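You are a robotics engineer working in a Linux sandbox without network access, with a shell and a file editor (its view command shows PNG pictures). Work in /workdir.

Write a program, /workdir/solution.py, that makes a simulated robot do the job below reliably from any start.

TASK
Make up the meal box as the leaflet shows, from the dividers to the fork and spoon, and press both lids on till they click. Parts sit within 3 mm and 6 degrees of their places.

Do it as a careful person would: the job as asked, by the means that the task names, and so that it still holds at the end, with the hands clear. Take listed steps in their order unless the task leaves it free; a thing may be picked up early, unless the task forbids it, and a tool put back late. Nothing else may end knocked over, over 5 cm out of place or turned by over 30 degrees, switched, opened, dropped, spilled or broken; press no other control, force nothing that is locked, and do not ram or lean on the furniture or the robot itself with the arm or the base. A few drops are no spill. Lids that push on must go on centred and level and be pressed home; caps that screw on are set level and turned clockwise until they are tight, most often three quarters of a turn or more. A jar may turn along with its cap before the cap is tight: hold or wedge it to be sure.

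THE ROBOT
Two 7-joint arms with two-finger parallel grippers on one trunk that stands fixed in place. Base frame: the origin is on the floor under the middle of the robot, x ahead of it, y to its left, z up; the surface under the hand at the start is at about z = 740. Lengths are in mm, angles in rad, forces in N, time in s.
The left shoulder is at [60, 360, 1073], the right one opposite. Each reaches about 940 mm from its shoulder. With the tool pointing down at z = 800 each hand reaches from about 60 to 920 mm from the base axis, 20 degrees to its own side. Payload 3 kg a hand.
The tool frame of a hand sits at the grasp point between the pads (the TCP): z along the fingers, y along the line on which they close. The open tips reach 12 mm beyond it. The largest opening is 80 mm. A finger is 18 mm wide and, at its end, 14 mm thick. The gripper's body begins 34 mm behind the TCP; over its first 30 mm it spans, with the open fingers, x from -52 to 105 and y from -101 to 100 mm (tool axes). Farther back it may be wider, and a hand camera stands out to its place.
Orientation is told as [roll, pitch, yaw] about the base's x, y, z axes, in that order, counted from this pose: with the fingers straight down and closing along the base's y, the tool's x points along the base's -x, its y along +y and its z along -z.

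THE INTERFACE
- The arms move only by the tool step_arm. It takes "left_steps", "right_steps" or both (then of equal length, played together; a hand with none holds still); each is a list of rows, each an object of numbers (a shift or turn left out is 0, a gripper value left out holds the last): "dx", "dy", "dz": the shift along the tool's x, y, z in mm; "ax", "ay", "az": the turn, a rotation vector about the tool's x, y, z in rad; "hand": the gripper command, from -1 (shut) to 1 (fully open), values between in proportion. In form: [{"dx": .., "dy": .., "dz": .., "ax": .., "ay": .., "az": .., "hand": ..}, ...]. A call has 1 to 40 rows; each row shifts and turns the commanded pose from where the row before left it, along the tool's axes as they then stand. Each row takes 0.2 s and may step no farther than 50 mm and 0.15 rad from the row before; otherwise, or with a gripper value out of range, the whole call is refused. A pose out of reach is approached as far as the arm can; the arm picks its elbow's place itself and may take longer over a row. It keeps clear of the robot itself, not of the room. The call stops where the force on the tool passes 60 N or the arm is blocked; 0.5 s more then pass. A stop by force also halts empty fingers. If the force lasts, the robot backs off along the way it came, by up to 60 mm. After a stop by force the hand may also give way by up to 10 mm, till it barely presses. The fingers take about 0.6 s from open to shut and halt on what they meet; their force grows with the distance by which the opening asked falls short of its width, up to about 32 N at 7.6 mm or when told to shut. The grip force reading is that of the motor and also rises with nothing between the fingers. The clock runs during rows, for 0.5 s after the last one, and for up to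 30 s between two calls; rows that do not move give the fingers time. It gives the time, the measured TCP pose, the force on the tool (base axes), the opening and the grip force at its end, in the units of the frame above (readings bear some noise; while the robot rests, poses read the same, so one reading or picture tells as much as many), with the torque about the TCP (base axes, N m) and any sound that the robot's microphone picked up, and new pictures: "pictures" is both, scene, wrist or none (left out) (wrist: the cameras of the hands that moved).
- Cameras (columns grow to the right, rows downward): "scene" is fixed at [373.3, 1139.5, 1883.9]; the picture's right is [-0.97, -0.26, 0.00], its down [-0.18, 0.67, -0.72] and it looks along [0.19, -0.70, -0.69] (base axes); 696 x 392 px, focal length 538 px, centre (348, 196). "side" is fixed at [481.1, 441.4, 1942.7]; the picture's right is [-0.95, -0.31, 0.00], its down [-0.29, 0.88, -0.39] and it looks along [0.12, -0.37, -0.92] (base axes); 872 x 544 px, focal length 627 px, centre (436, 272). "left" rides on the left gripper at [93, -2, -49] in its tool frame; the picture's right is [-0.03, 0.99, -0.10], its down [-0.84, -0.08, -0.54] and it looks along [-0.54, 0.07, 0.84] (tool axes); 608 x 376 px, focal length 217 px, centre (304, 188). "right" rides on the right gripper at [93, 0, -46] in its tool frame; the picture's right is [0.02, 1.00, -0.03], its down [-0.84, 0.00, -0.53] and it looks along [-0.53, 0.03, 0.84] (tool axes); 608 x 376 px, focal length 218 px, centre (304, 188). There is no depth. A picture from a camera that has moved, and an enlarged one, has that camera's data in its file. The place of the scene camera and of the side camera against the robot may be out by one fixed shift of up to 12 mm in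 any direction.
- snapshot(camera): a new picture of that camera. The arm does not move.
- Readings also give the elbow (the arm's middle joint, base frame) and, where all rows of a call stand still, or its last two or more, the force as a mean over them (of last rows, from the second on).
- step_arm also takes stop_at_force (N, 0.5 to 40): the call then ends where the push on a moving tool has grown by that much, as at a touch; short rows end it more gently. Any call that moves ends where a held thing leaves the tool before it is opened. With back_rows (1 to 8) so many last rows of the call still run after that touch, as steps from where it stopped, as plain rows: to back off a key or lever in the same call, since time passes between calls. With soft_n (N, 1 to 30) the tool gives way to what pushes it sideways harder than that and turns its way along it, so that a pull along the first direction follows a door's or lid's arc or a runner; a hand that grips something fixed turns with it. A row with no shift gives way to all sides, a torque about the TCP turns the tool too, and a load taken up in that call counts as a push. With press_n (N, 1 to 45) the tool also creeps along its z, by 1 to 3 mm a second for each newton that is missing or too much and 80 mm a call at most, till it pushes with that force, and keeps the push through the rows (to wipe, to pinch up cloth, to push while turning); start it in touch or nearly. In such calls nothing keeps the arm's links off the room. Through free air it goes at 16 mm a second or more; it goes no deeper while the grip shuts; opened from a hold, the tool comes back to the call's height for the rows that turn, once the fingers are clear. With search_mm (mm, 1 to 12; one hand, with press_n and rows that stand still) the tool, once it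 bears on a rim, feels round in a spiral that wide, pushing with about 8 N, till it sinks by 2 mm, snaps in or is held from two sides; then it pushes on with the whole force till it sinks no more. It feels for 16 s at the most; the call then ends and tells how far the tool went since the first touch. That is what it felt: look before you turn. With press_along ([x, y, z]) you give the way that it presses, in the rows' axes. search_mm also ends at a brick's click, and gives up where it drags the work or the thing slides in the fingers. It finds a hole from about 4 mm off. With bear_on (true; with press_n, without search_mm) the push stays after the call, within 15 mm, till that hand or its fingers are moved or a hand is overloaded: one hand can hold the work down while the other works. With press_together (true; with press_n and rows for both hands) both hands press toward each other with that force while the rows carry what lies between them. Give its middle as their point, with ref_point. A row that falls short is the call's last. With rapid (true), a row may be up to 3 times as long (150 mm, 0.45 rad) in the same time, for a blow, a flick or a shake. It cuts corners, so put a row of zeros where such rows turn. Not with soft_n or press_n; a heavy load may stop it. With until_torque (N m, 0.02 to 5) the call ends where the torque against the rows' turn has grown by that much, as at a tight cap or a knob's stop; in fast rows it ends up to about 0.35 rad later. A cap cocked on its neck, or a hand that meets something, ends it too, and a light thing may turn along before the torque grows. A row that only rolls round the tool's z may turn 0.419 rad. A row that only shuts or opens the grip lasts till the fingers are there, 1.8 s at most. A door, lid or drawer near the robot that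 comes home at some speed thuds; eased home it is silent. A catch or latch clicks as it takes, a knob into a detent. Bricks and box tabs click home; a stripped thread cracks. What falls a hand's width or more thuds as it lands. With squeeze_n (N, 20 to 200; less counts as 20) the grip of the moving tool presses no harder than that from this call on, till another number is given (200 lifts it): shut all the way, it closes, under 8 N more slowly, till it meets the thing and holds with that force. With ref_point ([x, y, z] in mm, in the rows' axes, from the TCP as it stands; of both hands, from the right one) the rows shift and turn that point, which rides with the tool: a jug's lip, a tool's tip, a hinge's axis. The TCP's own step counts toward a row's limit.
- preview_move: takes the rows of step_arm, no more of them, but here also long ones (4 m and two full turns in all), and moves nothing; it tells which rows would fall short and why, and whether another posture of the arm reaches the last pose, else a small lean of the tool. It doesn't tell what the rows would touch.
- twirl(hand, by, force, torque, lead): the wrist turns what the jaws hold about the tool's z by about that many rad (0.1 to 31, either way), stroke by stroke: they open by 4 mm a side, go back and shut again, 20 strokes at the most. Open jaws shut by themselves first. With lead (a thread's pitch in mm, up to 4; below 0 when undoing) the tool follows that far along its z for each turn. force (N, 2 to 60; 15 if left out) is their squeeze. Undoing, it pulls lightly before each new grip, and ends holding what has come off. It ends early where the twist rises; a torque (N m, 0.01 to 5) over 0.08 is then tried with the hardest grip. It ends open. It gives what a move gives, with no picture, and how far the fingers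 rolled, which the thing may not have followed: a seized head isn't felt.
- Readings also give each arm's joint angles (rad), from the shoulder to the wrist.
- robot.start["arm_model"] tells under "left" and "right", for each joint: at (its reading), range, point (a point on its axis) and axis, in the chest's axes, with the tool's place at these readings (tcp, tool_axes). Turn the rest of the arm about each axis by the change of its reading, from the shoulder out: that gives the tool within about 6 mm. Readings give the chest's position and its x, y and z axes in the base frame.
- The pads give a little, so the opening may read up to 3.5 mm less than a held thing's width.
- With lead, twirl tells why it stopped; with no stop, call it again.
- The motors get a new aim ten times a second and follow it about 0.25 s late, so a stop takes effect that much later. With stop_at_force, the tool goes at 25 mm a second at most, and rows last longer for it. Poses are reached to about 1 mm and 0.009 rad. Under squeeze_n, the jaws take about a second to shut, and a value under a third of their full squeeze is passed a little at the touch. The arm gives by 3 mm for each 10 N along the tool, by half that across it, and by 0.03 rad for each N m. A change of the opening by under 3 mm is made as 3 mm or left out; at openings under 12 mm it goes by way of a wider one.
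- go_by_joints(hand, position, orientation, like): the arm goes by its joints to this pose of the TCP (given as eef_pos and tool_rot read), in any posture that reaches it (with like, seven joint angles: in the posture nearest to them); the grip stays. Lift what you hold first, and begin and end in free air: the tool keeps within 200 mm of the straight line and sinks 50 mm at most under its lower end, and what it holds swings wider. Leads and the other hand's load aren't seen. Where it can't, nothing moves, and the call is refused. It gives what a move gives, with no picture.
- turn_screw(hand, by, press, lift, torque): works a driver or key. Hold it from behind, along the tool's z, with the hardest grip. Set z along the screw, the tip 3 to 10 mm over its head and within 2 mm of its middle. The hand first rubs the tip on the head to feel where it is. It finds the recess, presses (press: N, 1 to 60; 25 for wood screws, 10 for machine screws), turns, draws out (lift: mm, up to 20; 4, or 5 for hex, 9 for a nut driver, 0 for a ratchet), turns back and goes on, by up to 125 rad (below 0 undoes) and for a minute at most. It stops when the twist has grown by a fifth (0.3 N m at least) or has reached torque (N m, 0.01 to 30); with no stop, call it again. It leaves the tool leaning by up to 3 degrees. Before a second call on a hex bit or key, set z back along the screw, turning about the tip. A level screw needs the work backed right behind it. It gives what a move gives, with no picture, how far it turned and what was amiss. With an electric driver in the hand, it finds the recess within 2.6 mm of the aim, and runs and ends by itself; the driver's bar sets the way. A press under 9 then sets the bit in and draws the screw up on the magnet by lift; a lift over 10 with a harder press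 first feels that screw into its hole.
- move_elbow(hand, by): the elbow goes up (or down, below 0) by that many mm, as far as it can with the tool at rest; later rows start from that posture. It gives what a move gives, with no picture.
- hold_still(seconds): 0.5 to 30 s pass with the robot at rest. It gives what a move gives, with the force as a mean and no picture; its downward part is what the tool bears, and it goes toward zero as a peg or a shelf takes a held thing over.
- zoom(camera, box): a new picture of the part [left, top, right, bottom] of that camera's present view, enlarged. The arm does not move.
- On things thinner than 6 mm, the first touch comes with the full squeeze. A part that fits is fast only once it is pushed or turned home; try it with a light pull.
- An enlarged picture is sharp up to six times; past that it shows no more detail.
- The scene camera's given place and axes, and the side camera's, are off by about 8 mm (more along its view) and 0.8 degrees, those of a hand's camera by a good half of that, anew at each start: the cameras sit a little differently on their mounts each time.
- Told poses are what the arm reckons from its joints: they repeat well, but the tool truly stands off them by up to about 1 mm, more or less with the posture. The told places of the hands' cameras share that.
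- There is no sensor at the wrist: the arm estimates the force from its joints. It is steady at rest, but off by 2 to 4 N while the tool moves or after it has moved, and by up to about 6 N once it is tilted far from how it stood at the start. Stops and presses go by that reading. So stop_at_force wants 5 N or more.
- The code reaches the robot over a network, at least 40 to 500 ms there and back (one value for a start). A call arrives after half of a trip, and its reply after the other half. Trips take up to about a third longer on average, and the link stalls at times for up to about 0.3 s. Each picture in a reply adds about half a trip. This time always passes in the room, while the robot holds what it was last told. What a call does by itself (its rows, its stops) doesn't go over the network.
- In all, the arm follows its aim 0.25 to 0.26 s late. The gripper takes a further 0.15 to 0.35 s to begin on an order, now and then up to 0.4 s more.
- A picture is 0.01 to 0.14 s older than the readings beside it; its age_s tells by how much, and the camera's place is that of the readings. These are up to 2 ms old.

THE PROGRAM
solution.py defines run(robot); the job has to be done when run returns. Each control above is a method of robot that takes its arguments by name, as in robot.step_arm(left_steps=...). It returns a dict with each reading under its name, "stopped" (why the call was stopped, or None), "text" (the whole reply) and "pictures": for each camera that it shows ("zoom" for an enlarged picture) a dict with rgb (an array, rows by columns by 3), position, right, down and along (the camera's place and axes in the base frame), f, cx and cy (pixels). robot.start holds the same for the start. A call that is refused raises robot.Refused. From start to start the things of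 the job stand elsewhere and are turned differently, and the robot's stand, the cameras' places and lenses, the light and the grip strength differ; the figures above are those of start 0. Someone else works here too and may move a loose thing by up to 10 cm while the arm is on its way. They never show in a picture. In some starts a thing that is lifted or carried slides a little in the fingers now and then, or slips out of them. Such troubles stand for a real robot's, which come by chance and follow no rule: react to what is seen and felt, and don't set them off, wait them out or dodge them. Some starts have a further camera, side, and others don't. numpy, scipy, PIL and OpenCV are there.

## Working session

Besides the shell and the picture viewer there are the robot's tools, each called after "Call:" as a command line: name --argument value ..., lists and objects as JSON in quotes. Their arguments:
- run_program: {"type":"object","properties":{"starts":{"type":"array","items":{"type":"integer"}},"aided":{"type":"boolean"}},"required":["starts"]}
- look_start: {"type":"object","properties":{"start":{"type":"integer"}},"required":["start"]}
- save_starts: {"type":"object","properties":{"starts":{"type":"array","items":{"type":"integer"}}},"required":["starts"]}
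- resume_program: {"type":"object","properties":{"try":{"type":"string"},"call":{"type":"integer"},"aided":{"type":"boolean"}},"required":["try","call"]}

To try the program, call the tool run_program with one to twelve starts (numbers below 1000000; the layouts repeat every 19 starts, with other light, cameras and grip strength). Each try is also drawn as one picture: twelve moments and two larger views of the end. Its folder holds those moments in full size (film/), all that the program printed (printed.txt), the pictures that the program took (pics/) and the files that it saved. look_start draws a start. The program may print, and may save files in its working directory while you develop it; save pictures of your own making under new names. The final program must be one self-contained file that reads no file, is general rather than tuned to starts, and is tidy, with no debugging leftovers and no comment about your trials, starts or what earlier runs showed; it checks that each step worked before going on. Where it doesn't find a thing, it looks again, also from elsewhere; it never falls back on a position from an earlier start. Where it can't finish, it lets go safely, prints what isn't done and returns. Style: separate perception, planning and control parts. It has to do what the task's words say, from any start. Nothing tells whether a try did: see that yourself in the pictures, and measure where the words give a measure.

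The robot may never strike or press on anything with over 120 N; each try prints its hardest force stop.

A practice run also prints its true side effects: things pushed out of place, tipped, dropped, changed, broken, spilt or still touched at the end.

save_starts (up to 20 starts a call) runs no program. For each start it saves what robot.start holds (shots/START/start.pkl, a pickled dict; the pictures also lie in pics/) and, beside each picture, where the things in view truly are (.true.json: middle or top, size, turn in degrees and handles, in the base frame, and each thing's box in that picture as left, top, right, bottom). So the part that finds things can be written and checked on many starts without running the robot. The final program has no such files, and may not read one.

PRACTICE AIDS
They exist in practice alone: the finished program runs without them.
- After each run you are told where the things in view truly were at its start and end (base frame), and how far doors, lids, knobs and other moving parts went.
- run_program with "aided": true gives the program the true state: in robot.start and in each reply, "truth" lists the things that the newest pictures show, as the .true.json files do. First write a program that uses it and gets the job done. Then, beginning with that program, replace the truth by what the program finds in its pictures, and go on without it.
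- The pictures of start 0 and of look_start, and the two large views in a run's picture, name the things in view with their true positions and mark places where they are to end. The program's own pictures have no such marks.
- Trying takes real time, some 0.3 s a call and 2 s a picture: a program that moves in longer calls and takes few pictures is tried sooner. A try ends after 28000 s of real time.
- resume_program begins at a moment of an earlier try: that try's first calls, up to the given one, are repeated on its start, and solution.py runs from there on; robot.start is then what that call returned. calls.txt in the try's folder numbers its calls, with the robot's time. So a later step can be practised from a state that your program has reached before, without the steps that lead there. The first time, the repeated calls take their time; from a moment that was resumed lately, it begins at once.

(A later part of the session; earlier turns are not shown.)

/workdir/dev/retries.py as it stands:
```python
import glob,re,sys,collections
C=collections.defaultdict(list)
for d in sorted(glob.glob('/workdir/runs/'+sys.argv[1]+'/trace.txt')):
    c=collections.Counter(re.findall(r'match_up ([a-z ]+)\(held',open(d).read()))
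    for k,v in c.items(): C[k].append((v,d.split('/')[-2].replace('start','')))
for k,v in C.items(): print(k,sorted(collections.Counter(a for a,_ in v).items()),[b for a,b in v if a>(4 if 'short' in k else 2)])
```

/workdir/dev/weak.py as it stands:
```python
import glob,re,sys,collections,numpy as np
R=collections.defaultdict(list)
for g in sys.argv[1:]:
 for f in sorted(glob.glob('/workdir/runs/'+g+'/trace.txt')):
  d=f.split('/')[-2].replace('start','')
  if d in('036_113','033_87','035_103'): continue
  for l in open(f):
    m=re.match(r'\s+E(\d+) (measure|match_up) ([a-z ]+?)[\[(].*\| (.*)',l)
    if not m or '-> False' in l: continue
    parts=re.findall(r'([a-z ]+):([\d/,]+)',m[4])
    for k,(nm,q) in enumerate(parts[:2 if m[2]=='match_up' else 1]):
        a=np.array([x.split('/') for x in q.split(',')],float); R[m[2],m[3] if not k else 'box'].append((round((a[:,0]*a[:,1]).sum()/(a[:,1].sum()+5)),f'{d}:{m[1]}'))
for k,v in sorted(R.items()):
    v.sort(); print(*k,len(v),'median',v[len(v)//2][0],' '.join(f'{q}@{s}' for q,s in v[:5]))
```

Call:
run_program --starts '[126,132,133,134,135,136,137,138,139,140,141,142]'

```text
start 126: the program ran to its end; ended at 788 s after 446 calls; force stops 0; side effects: none; picture: runs/038_start126/film.png
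truly, at the start (base frame, mm): meal box middle [820.0, 125.0, 760.0], turned -33.0 degrees; long divider middle [800.0, 425.0, 766.0], turned 108.0 degrees; short divider middle [767.0, 368.0, 766.0], turned 108.0 degrees; short divider middle [697.0, 339.0, 766.0], turned 109.0 degrees; rice tub middle [585.0, 338.0, 775.0], turned -114.0 degrees; stew tub middle [569.0, 237.0, 775.0], turned -129.0 degrees; sauce pot middle [698.0, 492.0, 770.0], turned -91.0 degrees; takeaway fork middle [771.0, -264.0, 766.0], turned -97.0 degrees; takeaway spoon middle [718.0, -232.0, 765.0], turned 103.0 degrees; sauce pot lid middle [612.0, 499.0, 757.0], turned -75.0 degrees; meal box lid middle [929.0, -329.0, 781.0], turned 156.0 degrees; divider board middle [674.0, 383.0, 753.0], turned -72.0 degrees
truly, at the end (base frame, mm): meal box middle [714.0, 95.0, 760.0], turned -33.0 degrees; long divider middle [704.0, 81.0, 761.0], turned 147.0 degrees; short divider middle [758.0, 109.0, 761.0], turned -123.0 degrees; short divider middle [708.0, 140.0, 761.0], turned -123.0 degrees; rice tub middle [681.0, 159.0, 770.0], turned -33.0 degrees; stew tub middle [785.0, 91.0, 770.0], turned -33.0 degrees; sauce pot middle [734.0, 125.0, 765.0], turned -115.0 degrees; takeaway fork middle [695.0, 67.0, 755.0], turned -33.0 degrees; takeaway spoon middle [676.0, 40.0, 754.0], turned -34.0 degrees; sauce pot lid middle [734.0, 125.0, 782.0], turned -49.0 degrees; meal box lid middle [714.0, 95.0, 796.0], turned 147.0 degrees; divider board middle [675.0, 384.0, 753.0], turned -72.0 degrees
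END f[0.8 -0.3] s[-0.5 -0.5] clicks 2 slides [1, 1]
END t 788.1 calls 446 views 167 cpu 81

start 132: the program ran to its end; ended at 731 s after 442 calls; force stops 0; side effects: none; picture: runs/038_start132/film.png
truly, at the start (base frame, mm): meal box middle [762.0, 123.0, 763.0], turned 5.0 degrees; long divider middle [763.0, 451.0, 769.0], turned -58.0 degrees; short divider middle [730.0, 366.0, 769.0], turned 96.0 degrees; short divider middle [692.0, 340.0, 769.0], turned 101.0 degrees; rice tub middle [530.0, 384.0, 778.0], turned 161.0 degrees; stew tub middle [591.0, 290.0, 778.0], turned -159.0 degrees; sauce pot middle [663.0, 557.0, 765.0], turned -57.0 degrees; takeaway fork middle [668.0, -236.0, 773.0], turned -62.0 degrees; takeaway spoon middle [600.0, -263.0, 769.0], turned 102.0 degrees; sauce pot lid middle [569.0, 559.0, 755.0], turned 127.0 degrees; meal box lid middle [849.0, -114.0, 784.0], turned 150.0 degrees; divider board middle [666.0, 380.0, 757.0], turned -82.0 degrees; meal lid board middle [737.0, -205.0, 758.0], turned -64.0 degrees
truly, at the end (base frame, mm): meal box middle [685.0, 112.0, 763.0], turned 4.0 degrees; long divider middle [687.0, 97.0, 764.0], turned 5.0 degrees; short divider middle [710.0, 149.0, 764.0], turned 94.0 degrees; short divider middle [656.0, 144.0, 764.0], turned 95.0 degrees; rice tub middle [624.0, 142.0, 773.0], turned 4.0 degrees; stew tub middle [741.0, 150.0, 773.0], turned -175.0 degrees; sauce pot middle [681.0, 146.0, 769.0], turned -52.0 degrees; takeaway fork middle [687.0, 80.0, 758.0], turned 5.0 degrees; takeaway spoon middle [690.0, 49.0, 758.0], turned 4.0 degrees; sauce pot lid middle [681.0, 146.0, 785.0], turned 131.0 degrees; meal box lid middle [685.0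, 112.0, 798.0], turned -176.0 degrees; divider board middle [666.0, 380.0, 757.0], turned -82.0 degrees; meal lid board middle [737.0, -205.0, 758.0], turned -64.0 degrees
END f[-0.5 0. ] s[-0.1 -0.4] clicks 2 slides [1, 1]
END t 731.4 calls 442 views 171 cpu 86

start 133: the program ran to its end; ended at 852 s after 444 calls; force stops 0; side effects: none; picture: runs/038_start133/film.png
truly, at the start (base frame, mm): meal box middle [695.0, -69.0, 755.0], turned -15.0 degrees; long divider middle [902.0, 163.0, 761.0], turned -99.0 degrees; short divider middle [837.0, 213.0, 761.0], turned 77.0 degrees; short divider middle [786.0, 215.0, 761.0], turned 98.0 degrees; rice tub middle [700.0, 270.0, 771.0], turned -153.0 degrees; stew tub middle [655.0, 162.0, 771.0], turned 42.0 degrees; sauce pot middle [774.0, 347.0, 766.0], turned 79.0 degrees; takeaway fork middle [652.0, -331.0, 764.0], turned -87.0 degrees; takeaway spoon middle [540.0, -354.0, 745.0], turned -101.0 degrees; sauce pot lid middle [661.0, 408.0, 752.0], turned -113.0 degrees; meal box lid middle [782.0, -345.0, 778.0], turned 98.0 degrees; meal lid board middle [709.0, -332.0, 749.0], turned -96.0 degrees; divider board middle [781.0, 260.0, 748.0], turned -99.0 degrees
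truly, at the end (base frame, mm): meal box middle [688.0, -20.0, 755.0], turned -5.0 degrees; long divider middle [686.0, -37.0, 756.0], turned -5.0 degrees; short divider middle [662.0, 18.0, 756.0], turned -95.0 degrees; short divider middle [721.0, 13.0, 756.0], turned 85.0 degrees; rice tub middle [629.0, 21.0, 766.0], turned 175.0 degrees; stew tub middle [754.0, 11.0, 766.0], turned -5.0 degrees; sauce pot middle [691.0, 17.0, 761.0], turned 74.0 degrees; takeaway fork middle [685.0, -55.0, 749.0], turned -5.0 degrees; takeaway spoon middle [682.0, -88.0, 749.0], turned -5.0 degrees; sauce pot lid middle [691.0, 17.0, 778.0], turned -175.0 degrees; meal box lid middle [688.0, -20.0, 792.0], turned 175.0 degrees; meal lid board middle [709.0, -332.0, 749.0], turned -96.0 degrees; divider board middle [781.0, 260.0, 748.0], turned -99.0 degrees
END f[0.8 -0.5] s[-0.1 -0.1] clicks 2 slides [1, 2]
END t 852.0 calls 444 views 171 cpu 86

start 134: the program ran to its end; ended at 897 s after 447 calls; force stops 0; side effects: none; picture: runs/038_start134/film.png
truly, at the start (base frame, mm): meal box middle [801.0, 61.0, 759.0], turned -118.0 degrees; long divider middle [868.0, 415.0, 766.0], turned 94.0 degrees; short divider middle [811.0, 358.0, 766.0], turned 94.0 degrees; short divider middle [745.0, 361.0, 766.0], turned 91.0 degrees; rice tub middle [682.0, 361.0, 775.0], turned 19.0 degrees; stew tub middle [636.0, 241.0, 771.0], turned -58.0 degrees; sauce pot middle [781.0, 462.0, 770.0], turned -149.0 degrees; takeaway fork middle [705.0, -254.0, 768.0], turned -78.0 degrees; takeaway spoon middle [639.0, -255.0, 768.0], turned 92.0 degrees; sauce pot lid middle [645.0, 480.0, 759.0], turned 133.0 degrees; meal box lid middle [873.0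, -288.0, 782.0], turned -11.0 degrees; divider board middle [724.0, 397.0, 753.0], turned -86.0 degrees; meal lid board middle [770.0, -249.0, 753.0], turned -80.0 degrees
truly, at the end (base frame, mm): meal box middle [729.0, 71.0, 759.0], turned -117.0 degrees; long divider middle [715.0, 79.0, 761.0], turned -118.0 degrees; short divider middle [747.0, 29.0, 761.0], turned 152.0 degrees; short divider middle [774.0, 80.0, 761.0], turned 152.0 degrees; rice tub middle [788.0, 108.0, 770.0], turned 63.0 degrees; stew tub middle [731.0, -1.0, 770.0], turned -118.0 degrees; sauce pot middle [760.0, 54.0, 765.0], turned -104.0 degrees; takeaway fork middle [698.0, 85.0, 754.0], turned -117.0 degrees; takeaway spoon middle [669.0, 101.0, 754.0], turned -117.0 degrees; sauce pot lid middle [760.0, 54.0, 782.0], turned 168.0 degrees; meal box lid middle [729.0, 71.0, 796.0], turned 63.0 degrees; divider board middle [724.0, 397.0, 753.0], turned -86.0 degrees; meal lid board middle [770.0, -249.0, 753.0], turned -79.0 degrees
the box is not where it was.
END f[0.6 0. ] s[0.5 -0.8] clicks 2 slides [1, 1]
END t 896.5 calls 447 views 171 cpu 98

start 135: the program ran to its end; ended at 1015 s after 496 calls; force stops 0; side effects: none; picture: runs/038_start135/film.png
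truly, at the start (base frame, mm): meal box middle [812.0, 186.0, 763.0], turned 63.0 degrees; long divider middle [709.0, 565.0, 770.0], turned -57.0 degrees; short divider middle [755.0, 415.0, 770.0], turned 100.0 degrees; short divider middle [704.0, 407.0, 770.0], turned 100.0 degrees; rice tub middle [564.0, 361.0, 780.0], turned -63.0 degrees; stew tub middle [525.0, 473.0, 780.0], turned -145.0 degrees; sauce pot middle [652.0, 461.0, 774.0], turned -159.0 degrees; takeaway fork middle [702.0, -159.0, 768.0], turned 116.0 degrees; takeaway spoon middle [619.0, -261.0, 757.0], turned 137.0 degrees; sauce pot lid middle [595.0, 621.0, 754.0], turned -11.0 degrees; meal box lid middle [900.0, -120.0, 787.0], turned 3.0 degrees; divider board middle [660.0, 446.0, 756.0], turned -80.0 degrees; meal lid board middle [762.0, -151.0, 756.0], turned -77.0 degrees
truly, at the end (base frame, mm): meal box middle [671.0, 103.0, 763.0], turned 34.0 degrees; long divider middle [681.0, 89.0, 765.0], turned 34.0 degrees; short divider middle [625.0, 116.0, 765.0], turned 124.0 degrees; short divider middle [676.0, 152.0, 765.0], turned 124.0 degrees; rice tub middle [597.0, 98.0, 774.0], turned -146.0 degrees; stew tub middle [705.0, 172.0, 774.0], turned -146.0 degrees; sauce pot middle [650.0, 134.0, 769.0], turned -142.0 degrees; takeaway fork middle [692.0, 72.0, 758.0], turned 34.0 degrees; takeaway spoon middle [710.0, 45.0, 758.0], turned 34.0 degrees; sauce pot lid middle [650.0, 134.0, 787.0], turned -7.0 degrees; meal box lid middle [671.0, 103.0, 801.0], turned 34.0 degrees; divider board middle [660.0, 446.0, 756.0], turned -80.0 degrees
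the box is not where it was.
the fingers met something on the way to the spoon.
END f[-0.1 -0.7] s[-0. 0.4] clicks 2 slides [2, 1]
END t 1014.4 calls 496 views 193 cpu 103

start 136: the program ran to its end; ended at 909 s after 434 calls; force stops 0; side effects: none; picture: runs/038_start136/film.png
truly, at the start (base frame, mm): meal box middle [782.0, 246.0, 757.0], turned 80.0 degrees; long divider middle [609.0, 473.0, 764.0], turned -97.0 degrees; short divider middle [691.0, 486.0, 764.0], turned 88.0 degrees; short divider middle [659.0, 481.0, 764.0], turned 97.0 degrees; rice tub middle [706.0, 618.0, 773.0], turned -28.0 degrees; stew tub middle [507.0, 405.0, 773.0], turned -156.0 degrees; sauce pot middle [603.0, 609.0, 768.0], turned -165.0 degrees; takeaway fork middle [723.0, -111.0, 767.0], turned -104.0 degrees; takeaway spoon middle [656.0, -9.0, 759.0], turned -92.0 degrees; sauce pot lid middle [481.0, 605.0, 758.0], turned -83.0 degrees; meal box lid middle [861.0, -148.0, 781.0], turned -15.0 degrees; meal lid board middle [790.0, -103.0, 752.0], turned -94.0 degrees
truly, at the end (base frame, mm): meal box middle [641.0, 194.0, 757.0], turned -81.0 degrees; long divider middle [624.0, 191.0, 759.0], turned 100.0 degrees; short divider middle [671.0, 229.0, 759.0], turned 10.0 degrees; short divider middle [681.0, 171.0, 759.0], turned -170.0 degrees; rice tub middle [667.0, 262.0, 768.0], turned -80.0 degrees; stew tub middle [686.0, 138.0, 768.0], turned -80.0 degrees; sauce pot middle [676.0, 200.0, 763.0], turned 131.0 degrees; takeaway fork middle [606.0, 188.0, 752.0], turned -81.0 degrees; takeaway spoon middle [574.0, 183.0, 752.0], turned -81.0 degrees; sauce pot lid middle [676.0, 200.0, 781.0], turned -131.0 degrees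; meal box lid middle [641.0, 194.0, 794.0], turned 99.0 degrees; divider board middle [618.0, 521.0, 751.0], turned -83.0 degrees
END f[0.2 -0.3] s[0.1 -0.3] clicks 2 slides [1, 1]
END t 909.2 calls 434 views 165 cpu 90

start 137: the program ran to its end; ended at 830 s after 482 calls; force stops 0; side effects: none; picture: runs/038_start137/film.png
truly, at the start (base frame, mm): meal box middle [790.0, 76.0, 755.0], turned -121.0 degrees; long divider middle [863.0, 360.0, 752.0], turned 98.0 degrees; short divider middle [763.0, 389.0, 761.0], turned 113.0 degrees; short divider middle [725.0, 370.0, 761.0], turned 119.0 degrees; rice tub middle [561.0, 265.0, 769.0], turned -85.0 degrees; stew tub middle [565.0, 367.0, 769.0], turned 87.0 degrees; sauce pot middle [679.0, 483.0, 765.0], turned -92.0 degrees; takeaway fork middle [693.0, -247.0, 765.0], turned 95.0 degrees; takeaway spoon middle [638.0, -366.0, 757.0], turned 101.0 degrees; sauce pot lid middle [576.0, 445.0, 755.0], turned -43.0 degrees; meal box lid middle [871.0, -329.0, 774.0], turned -157.0 degrees; divider board middle [668.0, 388.0, 749.0], turned -71.0 degrees; meal lid board middle [763.0, -250.0, 750.0], turned -86.0 degrees
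truly, at the end (base frame, mm): meal box middle [726.0, 63.0, 755.0], turned -121.0 degrees; long divider middle [713.0, 71.0, 756.0], turned -121.0 degrees; short divider middle [741.0, 23.0, 756.0], turned 149.0 degrees; short divider middle [769.0, 70.0, 756.0], turned 149.0 degrees; rice tub middle [784.0, 96.0, 765.0], turned -121.0 degrees; stew tub middle [725.0, -4.0, 765.0], turned 59.0 degrees; sauce pot middle [754.0, 47.0, 760.0], turned -47.0 degrees; takeaway fork middle [699.0, 80.0, 750.0], turned -120.0 degrees; takeaway spoon middle [672.0, 96.0, 750.0], turned -121.0 degrees; sauce pot lid middle [754.0, 47.0, 776.0], turned -13.0 degrees; meal box lid middle [726.0, 63.0, 789.0], turned -121.0 degrees; divider board middle [668.0, 388.0, 749.0], turned -71.0 degrees; meal lid board middle [763.0, -250.0, 750.0], turned -86.0 degrees
the box lid slipped out of the fingers.
END f[-0.3 0.4] s[0.4 -0.2] clicks 2 slides [1, 2]
END t 829.5 calls 482 views 182 cpu 92

start 138: the program ran to its end; ended at 944 s after 475 calls; force stops 0; side effects: none; picture: runs/038_start138/film.png
truly, at the start (base frame, mm): meal box middle [807.0, -132.0, 752.0], turned 144.0 degrees; long divider middle [915.0, 180.0, 758.0], turned 52.0 degrees; short divider middle [814.0, 94.0, 758.0], turned 83.0 degrees; short divider middle [752.0, 116.0, 758.0], turned 94.0 degrees; rice tub middle [618.0, 182.0, 768.0], turned 139.0 degrees; stew tub middle [630.0, 64.0, 768.0], turned -171.0 degrees; sauce pot middle [616.0, 277.0, 763.0], turned -87.0 degrees; takeaway fork middle [646.0, -435.0, 759.0], turned 84.0 degrees; takeaway spoon middle [565.0, -320.0, 744.0], turned 59.0 degrees; sauce pot lid middle [777.0, 323.0, 743.0], turned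 -179.0 degrees; meal box lid middle [793.0, -394.0, 774.0], turned -13.0 degrees; meal lid board middle [715.0, -442.0, 745.0], turned -96.0 degrees; divider board middle [749.0, 155.0, 745.0], turned -98.0 degrees
truly, at the end (base frame, mm): meal box middle [669.0, -114.0, 752.0], turned 95.0 degrees; long divider middle [686.0, -113.0, 753.0], turned -85.0 degrees; short divider middle [636.0, -147.0, 753.0], turned 5.0 degrees; short divider middle [631.0, -87.0, 753.0], turned -175.0 degrees; rice tub middle [638.0, -181.0, 763.0], turned 95.0 degrees; stew tub middle [627.0, -54.0, 763.0], turned -85.0 degrees; sauce pot middle [634.0, -117.0, 758.0], turned -156.0 degrees; takeaway fork middle [705.0, -112.0, 746.0], turned 95.0 degrees; takeaway spoon middle [738.0, -108.0, 746.0], turned 95.0 degrees; sauce pot lid middle [634.0, -117.0, 775.0], turned 96.0 degrees; meal box lid middle [669.0, -114.0, 789.0], turned 95.0 degrees; meal lid board middle [716.0, -443.0, 745.0], turned -96.0 degrees
the stew tub slipped out of the fingers.
END f[-0.6 -0.5] s[-0.2 0.2] clicks 2 slides [1, 1]
END t 943.6 calls 475 views 184 cpu 81

start 139: the program ran to its end; ended at 782 s after 454 calls; force stops 0; side effects: none; picture: runs/038_start139/film.png
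truly, at the start (base frame, mm): meal box middle [831.0, 148.0, 752.0], turned 114.0 degrees; long divider middle [814.0, 536.0, 759.0], turned 49.0 degrees; short divider middle [771.0, 384.0, 759.0], turned 84.0 degrees; short divider middle [695.0, 391.0, 759.0], turned 88.0 degrees; rice tub middle [560.0, 340.0, 769.0], turned 12.0 degrees; stew tub middle [602.0, 443.0, 769.0], turned 98.0 degrees; sauce pot middle [621.0, 593.0, 759.0], turned -61.0 degrees; takeaway fork middle [689.0, -171.0, 760.0], turned -85.0 degrees; takeaway spoon middle [603.0, -171.0, 756.0], turned 89.0 degrees; sauce pot lid middle [579.0, 541.0, 752.0], turned 54.0 degrees; meal box lid middle [868.0, -225.0, 773.0], turned -119.0 degrees; meal lid board middle [755.0, -157.0, 745.0], turned -82.0 degrees
truly, at the end (base frame, mm): meal box middle [693.0, 86.0, 752.0], turned 14.0 degrees; long divider middle [697.0, 69.0, 754.0], turned 14.0 degrees; short divider middle [714.0, 131.0, 754.0], turned -76.0 degrees; short divider middle [653.0, 116.0, 754.0], turned -76.0 degrees; rice tub middle [619.0, 106.0, 764.0], turned 14.0 degrees; stew tub middle [747.0, 139.0, 764.0], turned 15.0 degrees; sauce pot middle [683.0, 124.0, 758.0], turned 55.0 degrees; takeaway fork middle [702.0, 50.0, 747.0], turned 15.0 degrees; takeaway spoon middle [710.0, 17.0, 747.0], turned 15.0 degrees; sauce pot lid middle [683.0, 123.0, 778.0], turned 53.0 degrees; meal box lid middle [693.0, 86.0, 791.0], turned -166.0 degrees; divider board middle [687.0, 441.0, 745.0], turned -96.0 degrees
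the pot lid is not where it was.
END f[-0.2 -1. ] s[-0. 0.5] clicks 2 slides [1, 1]
END t 781.6 calls 454 views 173 cpu 89

start 140: the program ran to its end; ended at 749 s after 439 calls; force stops 0; side effects: none; picture: runs/038_start140/film.png
truly, at the start (base frame, mm): meal box middle [782.0, -23.0, 755.0], turned 98.0 degrees; long divider middle [864.0, 280.0, 760.0], turned 6.0 degrees; short divider middle [793.0, 209.0, 761.0], turned 107.0 degrees; short divider middle [733.0, 183.0, 761.0], turned 104.0 degrees; rice tub middle [649.0, 117.0, 770.0], turned -78.0 degrees; stew tub middle [615.0, 199.0, 770.0], turned -70.0 degrees; sauce pot middle [778.0, 361.0, 766.0], turned 10.0 degrees; takeaway fork middle [653.0, -300.0, 765.0], turned 88.0 degrees; takeaway spoon middle [615.0, -394.0, 757.0], turned -84.0 degrees; sauce pot lid middle [554.0, 265.0, 755.0], turned -28.0 degrees; meal box lid middle [842.0, -297.0, 777.0], turned 91.0 degrees; meal lid board middle [728.0, -299.0, 750.0], turned -83.0 degrees; divider board middle [705.0, 226.0, 749.0], turned -73.0 degrees
truly, at the end (base frame, mm): meal box middle [693.0, -42.0, 755.0], turned 98.0 degrees; long divider middle [709.0, -40.0, 757.0], turned -82.0 degrees; short divider middle [657.0, -19.0, 757.0], turned -172.0 degrees; short divider middle [664.0, -74.0, 757.0], turned -172.0 degrees; rice tub middle [668.0, -105.0, 766.0], turned -82.0 degrees; stew tub middle [650.0, 12.0, 766.0], turned -82.0 degrees; sauce pot middle [661.0, -47.0, 761.0], turned -56.0 degrees; takeaway fork middle [726.0, -38.0, 750.0], turned 98.0 degrees; takeaway spoon middle [756.0, -32.0, 750.0], turned 98.0 degrees; sauce pot lid middle [661.0, -47.0, 777.0], turned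 -80.0 degrees; meal box lid middle [693.0, -42.0, 790.0], turned -82.0 degrees; meal lid board middle [728.0, -299.0, 750.0], turned -83.0 degrees; divider board middle [706.0, 226.0, 749.0], turned -73.0 degrees
END f[-0.1 -0.2] s[0.7 -0.4] clicks 2 slides [1, 1]
END t 748.7 calls 439 views 167 cpu 72

start 141: the program ran to its end; ended at 780 s after 464 calls; force stops 0; side effects: none; picture: runs/038_start141/film.png
truly, at the start (base frame, mm): meal box middle [799.0, -57.0, 752.0], turned -95.0 degrees; long divider middle [859.0, 241.0, 759.0], turned 94.0 degrees; short divider middle [793.0, 176.0, 759.0], turned 95.0 degrees; short divider middle [735.0, 195.0, 759.0], turned 86.0 degrees; rice tub middle [580.0, 117.0, 769.0], turned 177.0 degrees; stew tub middle [674.0, 179.0, 769.0], turned 1.0 degrees; sauce pot middle [566.0, 267.0, 764.0], turned 5.0 degrees; takeaway fork middle [662.0, -349.0, 758.0], turned 103.0 degrees; takeaway spoon middle [601.0, -301.0, 757.0], turned 98.0 degrees; sauce pot lid middle [668.0, 388.0, 742.0], turned -131.0 degrees; meal box lid middle [861.0, -293.0, 774.0], turned 3.0 degrees; divider board middle [714.0, 231.0, 745.0], turned -86.0 degrees; meal lid board middle [735.0, -341.0, 744.0], turned -89.0 degrees
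truly, at the end (base frame, mm): meal box middle [673.0, -57.0, 752.0], turned 5.0 degrees; long divider middle [675.0, -74.0, 753.0], turned -175.0 degrees; short divider middle [638.0, -21.0, 753.0], turned 95.0 degrees; short divider middle [701.0, -15.0, 753.0], turned -85.0 degrees; rice tub middle [602.0, -24.0, 764.0], turned -175.0 degrees; stew tub middle [738.0, -13.0, 764.0], turned 5.0 degrees; sauce pot middle [669.0, -17.0, 758.0], turned 10.0 degrees; takeaway fork middle [676.0, -94.0, 746.0], turned 5.0 degrees; takeaway spoon middle [679.0, -130.0, 746.0], turned 5.0 degrees; sauce pot lid middle [669.0, -17.0, 777.0], turned 126.0 degrees; meal box lid middle [673.0, -57.0, 792.0], turned 5.0 degrees; meal lid board middle [735.0, -341.0, 744.0], turned -89.0 degrees; divider board middle [713.0, 231.0, 745.0], turned -86.0 degrees
the fork slipped out of the fingers.
END f[-0.7 -0.2] s[0.1 -0.5] clicks 2 slides [1, 1]
END t 780.4 calls 464 views 173 cpu 85

start 142: the program ran to its end; ended at 883 s after 474 calls; force stops 0; side effects: none; picture: runs/038_start142/film.png
truly, at the start (base frame, mm): meal box middle [769.0, -125.0, 763.0], turned 131.0 degrees; long divider middle [898.0, 174.0, 769.0], turned 82.0 degrees; short divider middle [853.0, 111.0, 769.0], turned 85.0 degrees; short divider middle [791.0, 142.0, 769.0], turned 82.0 degrees; rice tub middle [719.0, 184.0, 779.0], turned -147.0 degrees; stew tub middle [594.0, 78.0, 777.0], turned 43.0 degrees; sauce pot middle [809.0, 339.0, 765.0], turned 44.0 degrees; takeaway fork middle [581.0, -406.0, 771.0], turned -89.0 degrees; takeaway spoon middle [511.0, -401.0, 767.0], turned 70.0 degrees; sauce pot lid middle [725.0, 359.0, 754.0], turned -30.0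 degrees; meal box lid middle [724.0, -472.0, 786.0], turned -19.0 degrees; meal lid board middle [651.0, -415.0, 756.0], turned -91.0 degrees; divider board middle [762.0, 192.0, 756.0], turned -98.0 degrees
truly, at the end (base frame, mm): meal box middle [721.0, -97.0, 763.0], turned 61.0 degrees; long divider middle [737.0, -105.0, 764.0], turned 61.0 degrees; short divider middle [676.0, -105.0, 764.0], turned 151.0 degrees; short divider middle [704.0, -53.0, 764.0], turned 151.0 degrees; rice tub middle [658.0, -135.0, 774.0], turned -119.0 degrees; stew tub middle [721.0, -24.0, 774.0], turned 60.0 degrees; sauce pot middle [690.0, -80.0, 769.0], turned 171.0 degrees; takeaway fork middle [753.0, -115.0, 758.0], turned 61.0 degrees; takeaway spoon middle [781.0, -131.0, 758.0], turned 61.0 degrees; sauce pot lid middle [690.0, -80.0, 788.0], turned -56.0 degrees; meal box lid middle [721.0, -97.0, 801.0], turned 61.0 degrees; meal lid board middle [651.0, -415.0, 756.0], turned -91.0 degrees
the sauce pot is not where it was.
the sauce pot slipped out of the fingers.
END f[-0.9 -0.7] s[-0.8 -0.4] clicks 2 slides [1, 1]
END t 883.0 calls 474 views 182 cpu 89
```

```bash
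cd /workdir && ls runs/038_start136 runs/038_start136/film | head -40; rm -rf src_038; cp -r src src_038; cd dev; python3 retries.py '038*'; python3 weak.py '038*' | tail -20; df -h /workdir | tail -1
```

```text
runs/038_start136:
calls.txt
film
film.png
pics
printed.txt
solution.py
trace.pkl
trace.txt

runs/038_start136/film:
00_0s.png
01_28s.png
02_101s.png
03_135s.png
04_176s.png
05_221s.png
06_310s.png
07_386s.png
08_477s.png
09_592s.png
10_808s.png
11_909s.png
long divider [(1, 12)] []
short divider [(2, 11), (3, 1)] []
rice tub [(1, 12)] []
stew tub [(1, 12)] []
sauce pot [(1, 10), (2, 2)] []
pot lid [(1, 12)] []
fork [(1, 12)] []
spoon [(1, 11), (2, 1)] []
box lid [(1, 10), (2, 2)] []
match_up box 126 median 94 71@038_139:95 71@038_141:60 73@038_135:106 74@038_139:82 76@038_139:73
match_up box lid 14 median 95 77@038_126:91 79@038_134:94 83@038_135:106 89@038_136:91 91@038_132:93
match_up fork 12 median 81 70@038_137:69 74@038_126:69 74@038_134:72 74@038_139:73 75@038_136:69
match_up long divider 12 median 97 93@038_126:21 93@038_141:21 95@038_142:21 96@038_136:21 96@038_138:21
match_up pot lid 12 median 96 75@038_137:60 91@038_133:59 92@038_126:60 92@038_141:60 95@038_142:67
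match_up rice tub 12 median 83 64@038_137:42 68@038_134:45 70@038_138:45 73@038_142:41 82@038_136:42
match_up sauce pot 14 median 94 83@038_142:61 86@038_141:54 88@038_126:54 90@038_134:57 91@038_133:53
match_up short divider 25 median 97 94@038_142:27 95@038_132:35 96@038_133:27 97@038_126:35 97@038_132:28
match_up spoon 13 median 94 66@038_133:77 74@038_134:81 74@038_137:78 78@038_139:82 92@038_132:80
match_up stew tub 12 median 91 88@038_126:48 88@038_142:47 90@038_132:48 90@038_139:48 91@038_135:54
measure box 222 median 87 3@038_135:110 7@038_141:88 8@038_141:17 9@038_126:95 9@038_142:104
measure box lid 37 median 95 85@038_132:90 90@038_138:104 91@038_136:96 92@038_126:88 93@038_139:97
measure fork 51 median 89 81@038_136:71 82@038_133:73 82@038_135:100 83@038_133:65 83@038_135:93
measure long divider 24 median 91 82@038_141:18 85@038_136:24 86@038_138:18 87@038_132:24 87@038_139:24
measure pot lid 37 median 97 87@038_133:56 89@038_126:57 92@038_133:64 92@038_139:69 93@038_133:61
measure rice tub 24 median 97 94@038_142:43 95@038_126:39 95@038_141:44 96@038_133:38 96@038_134:42
measure sauce pot 26 median 96 67@038_139:51 86@038_132:51 86@038_140:51 90@038_139:56 91@038_141:51
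measure short divider 48 median 94 74@038_135:38 74@038_136:32 75@038_126:32 75@038_135:29 75@038_139:32
measure spoon 52 median 90 82@038_138:91 83@038_137:80 84@038_134:78 84@038_141:87 84@038_141:91
measure stew tub 25 median 97 88@038_141:45 90@038_137:45 95@038_134:48 95@038_136:45 95@038_141:50
/dev/vda        252G   12G   70G  15% /
```

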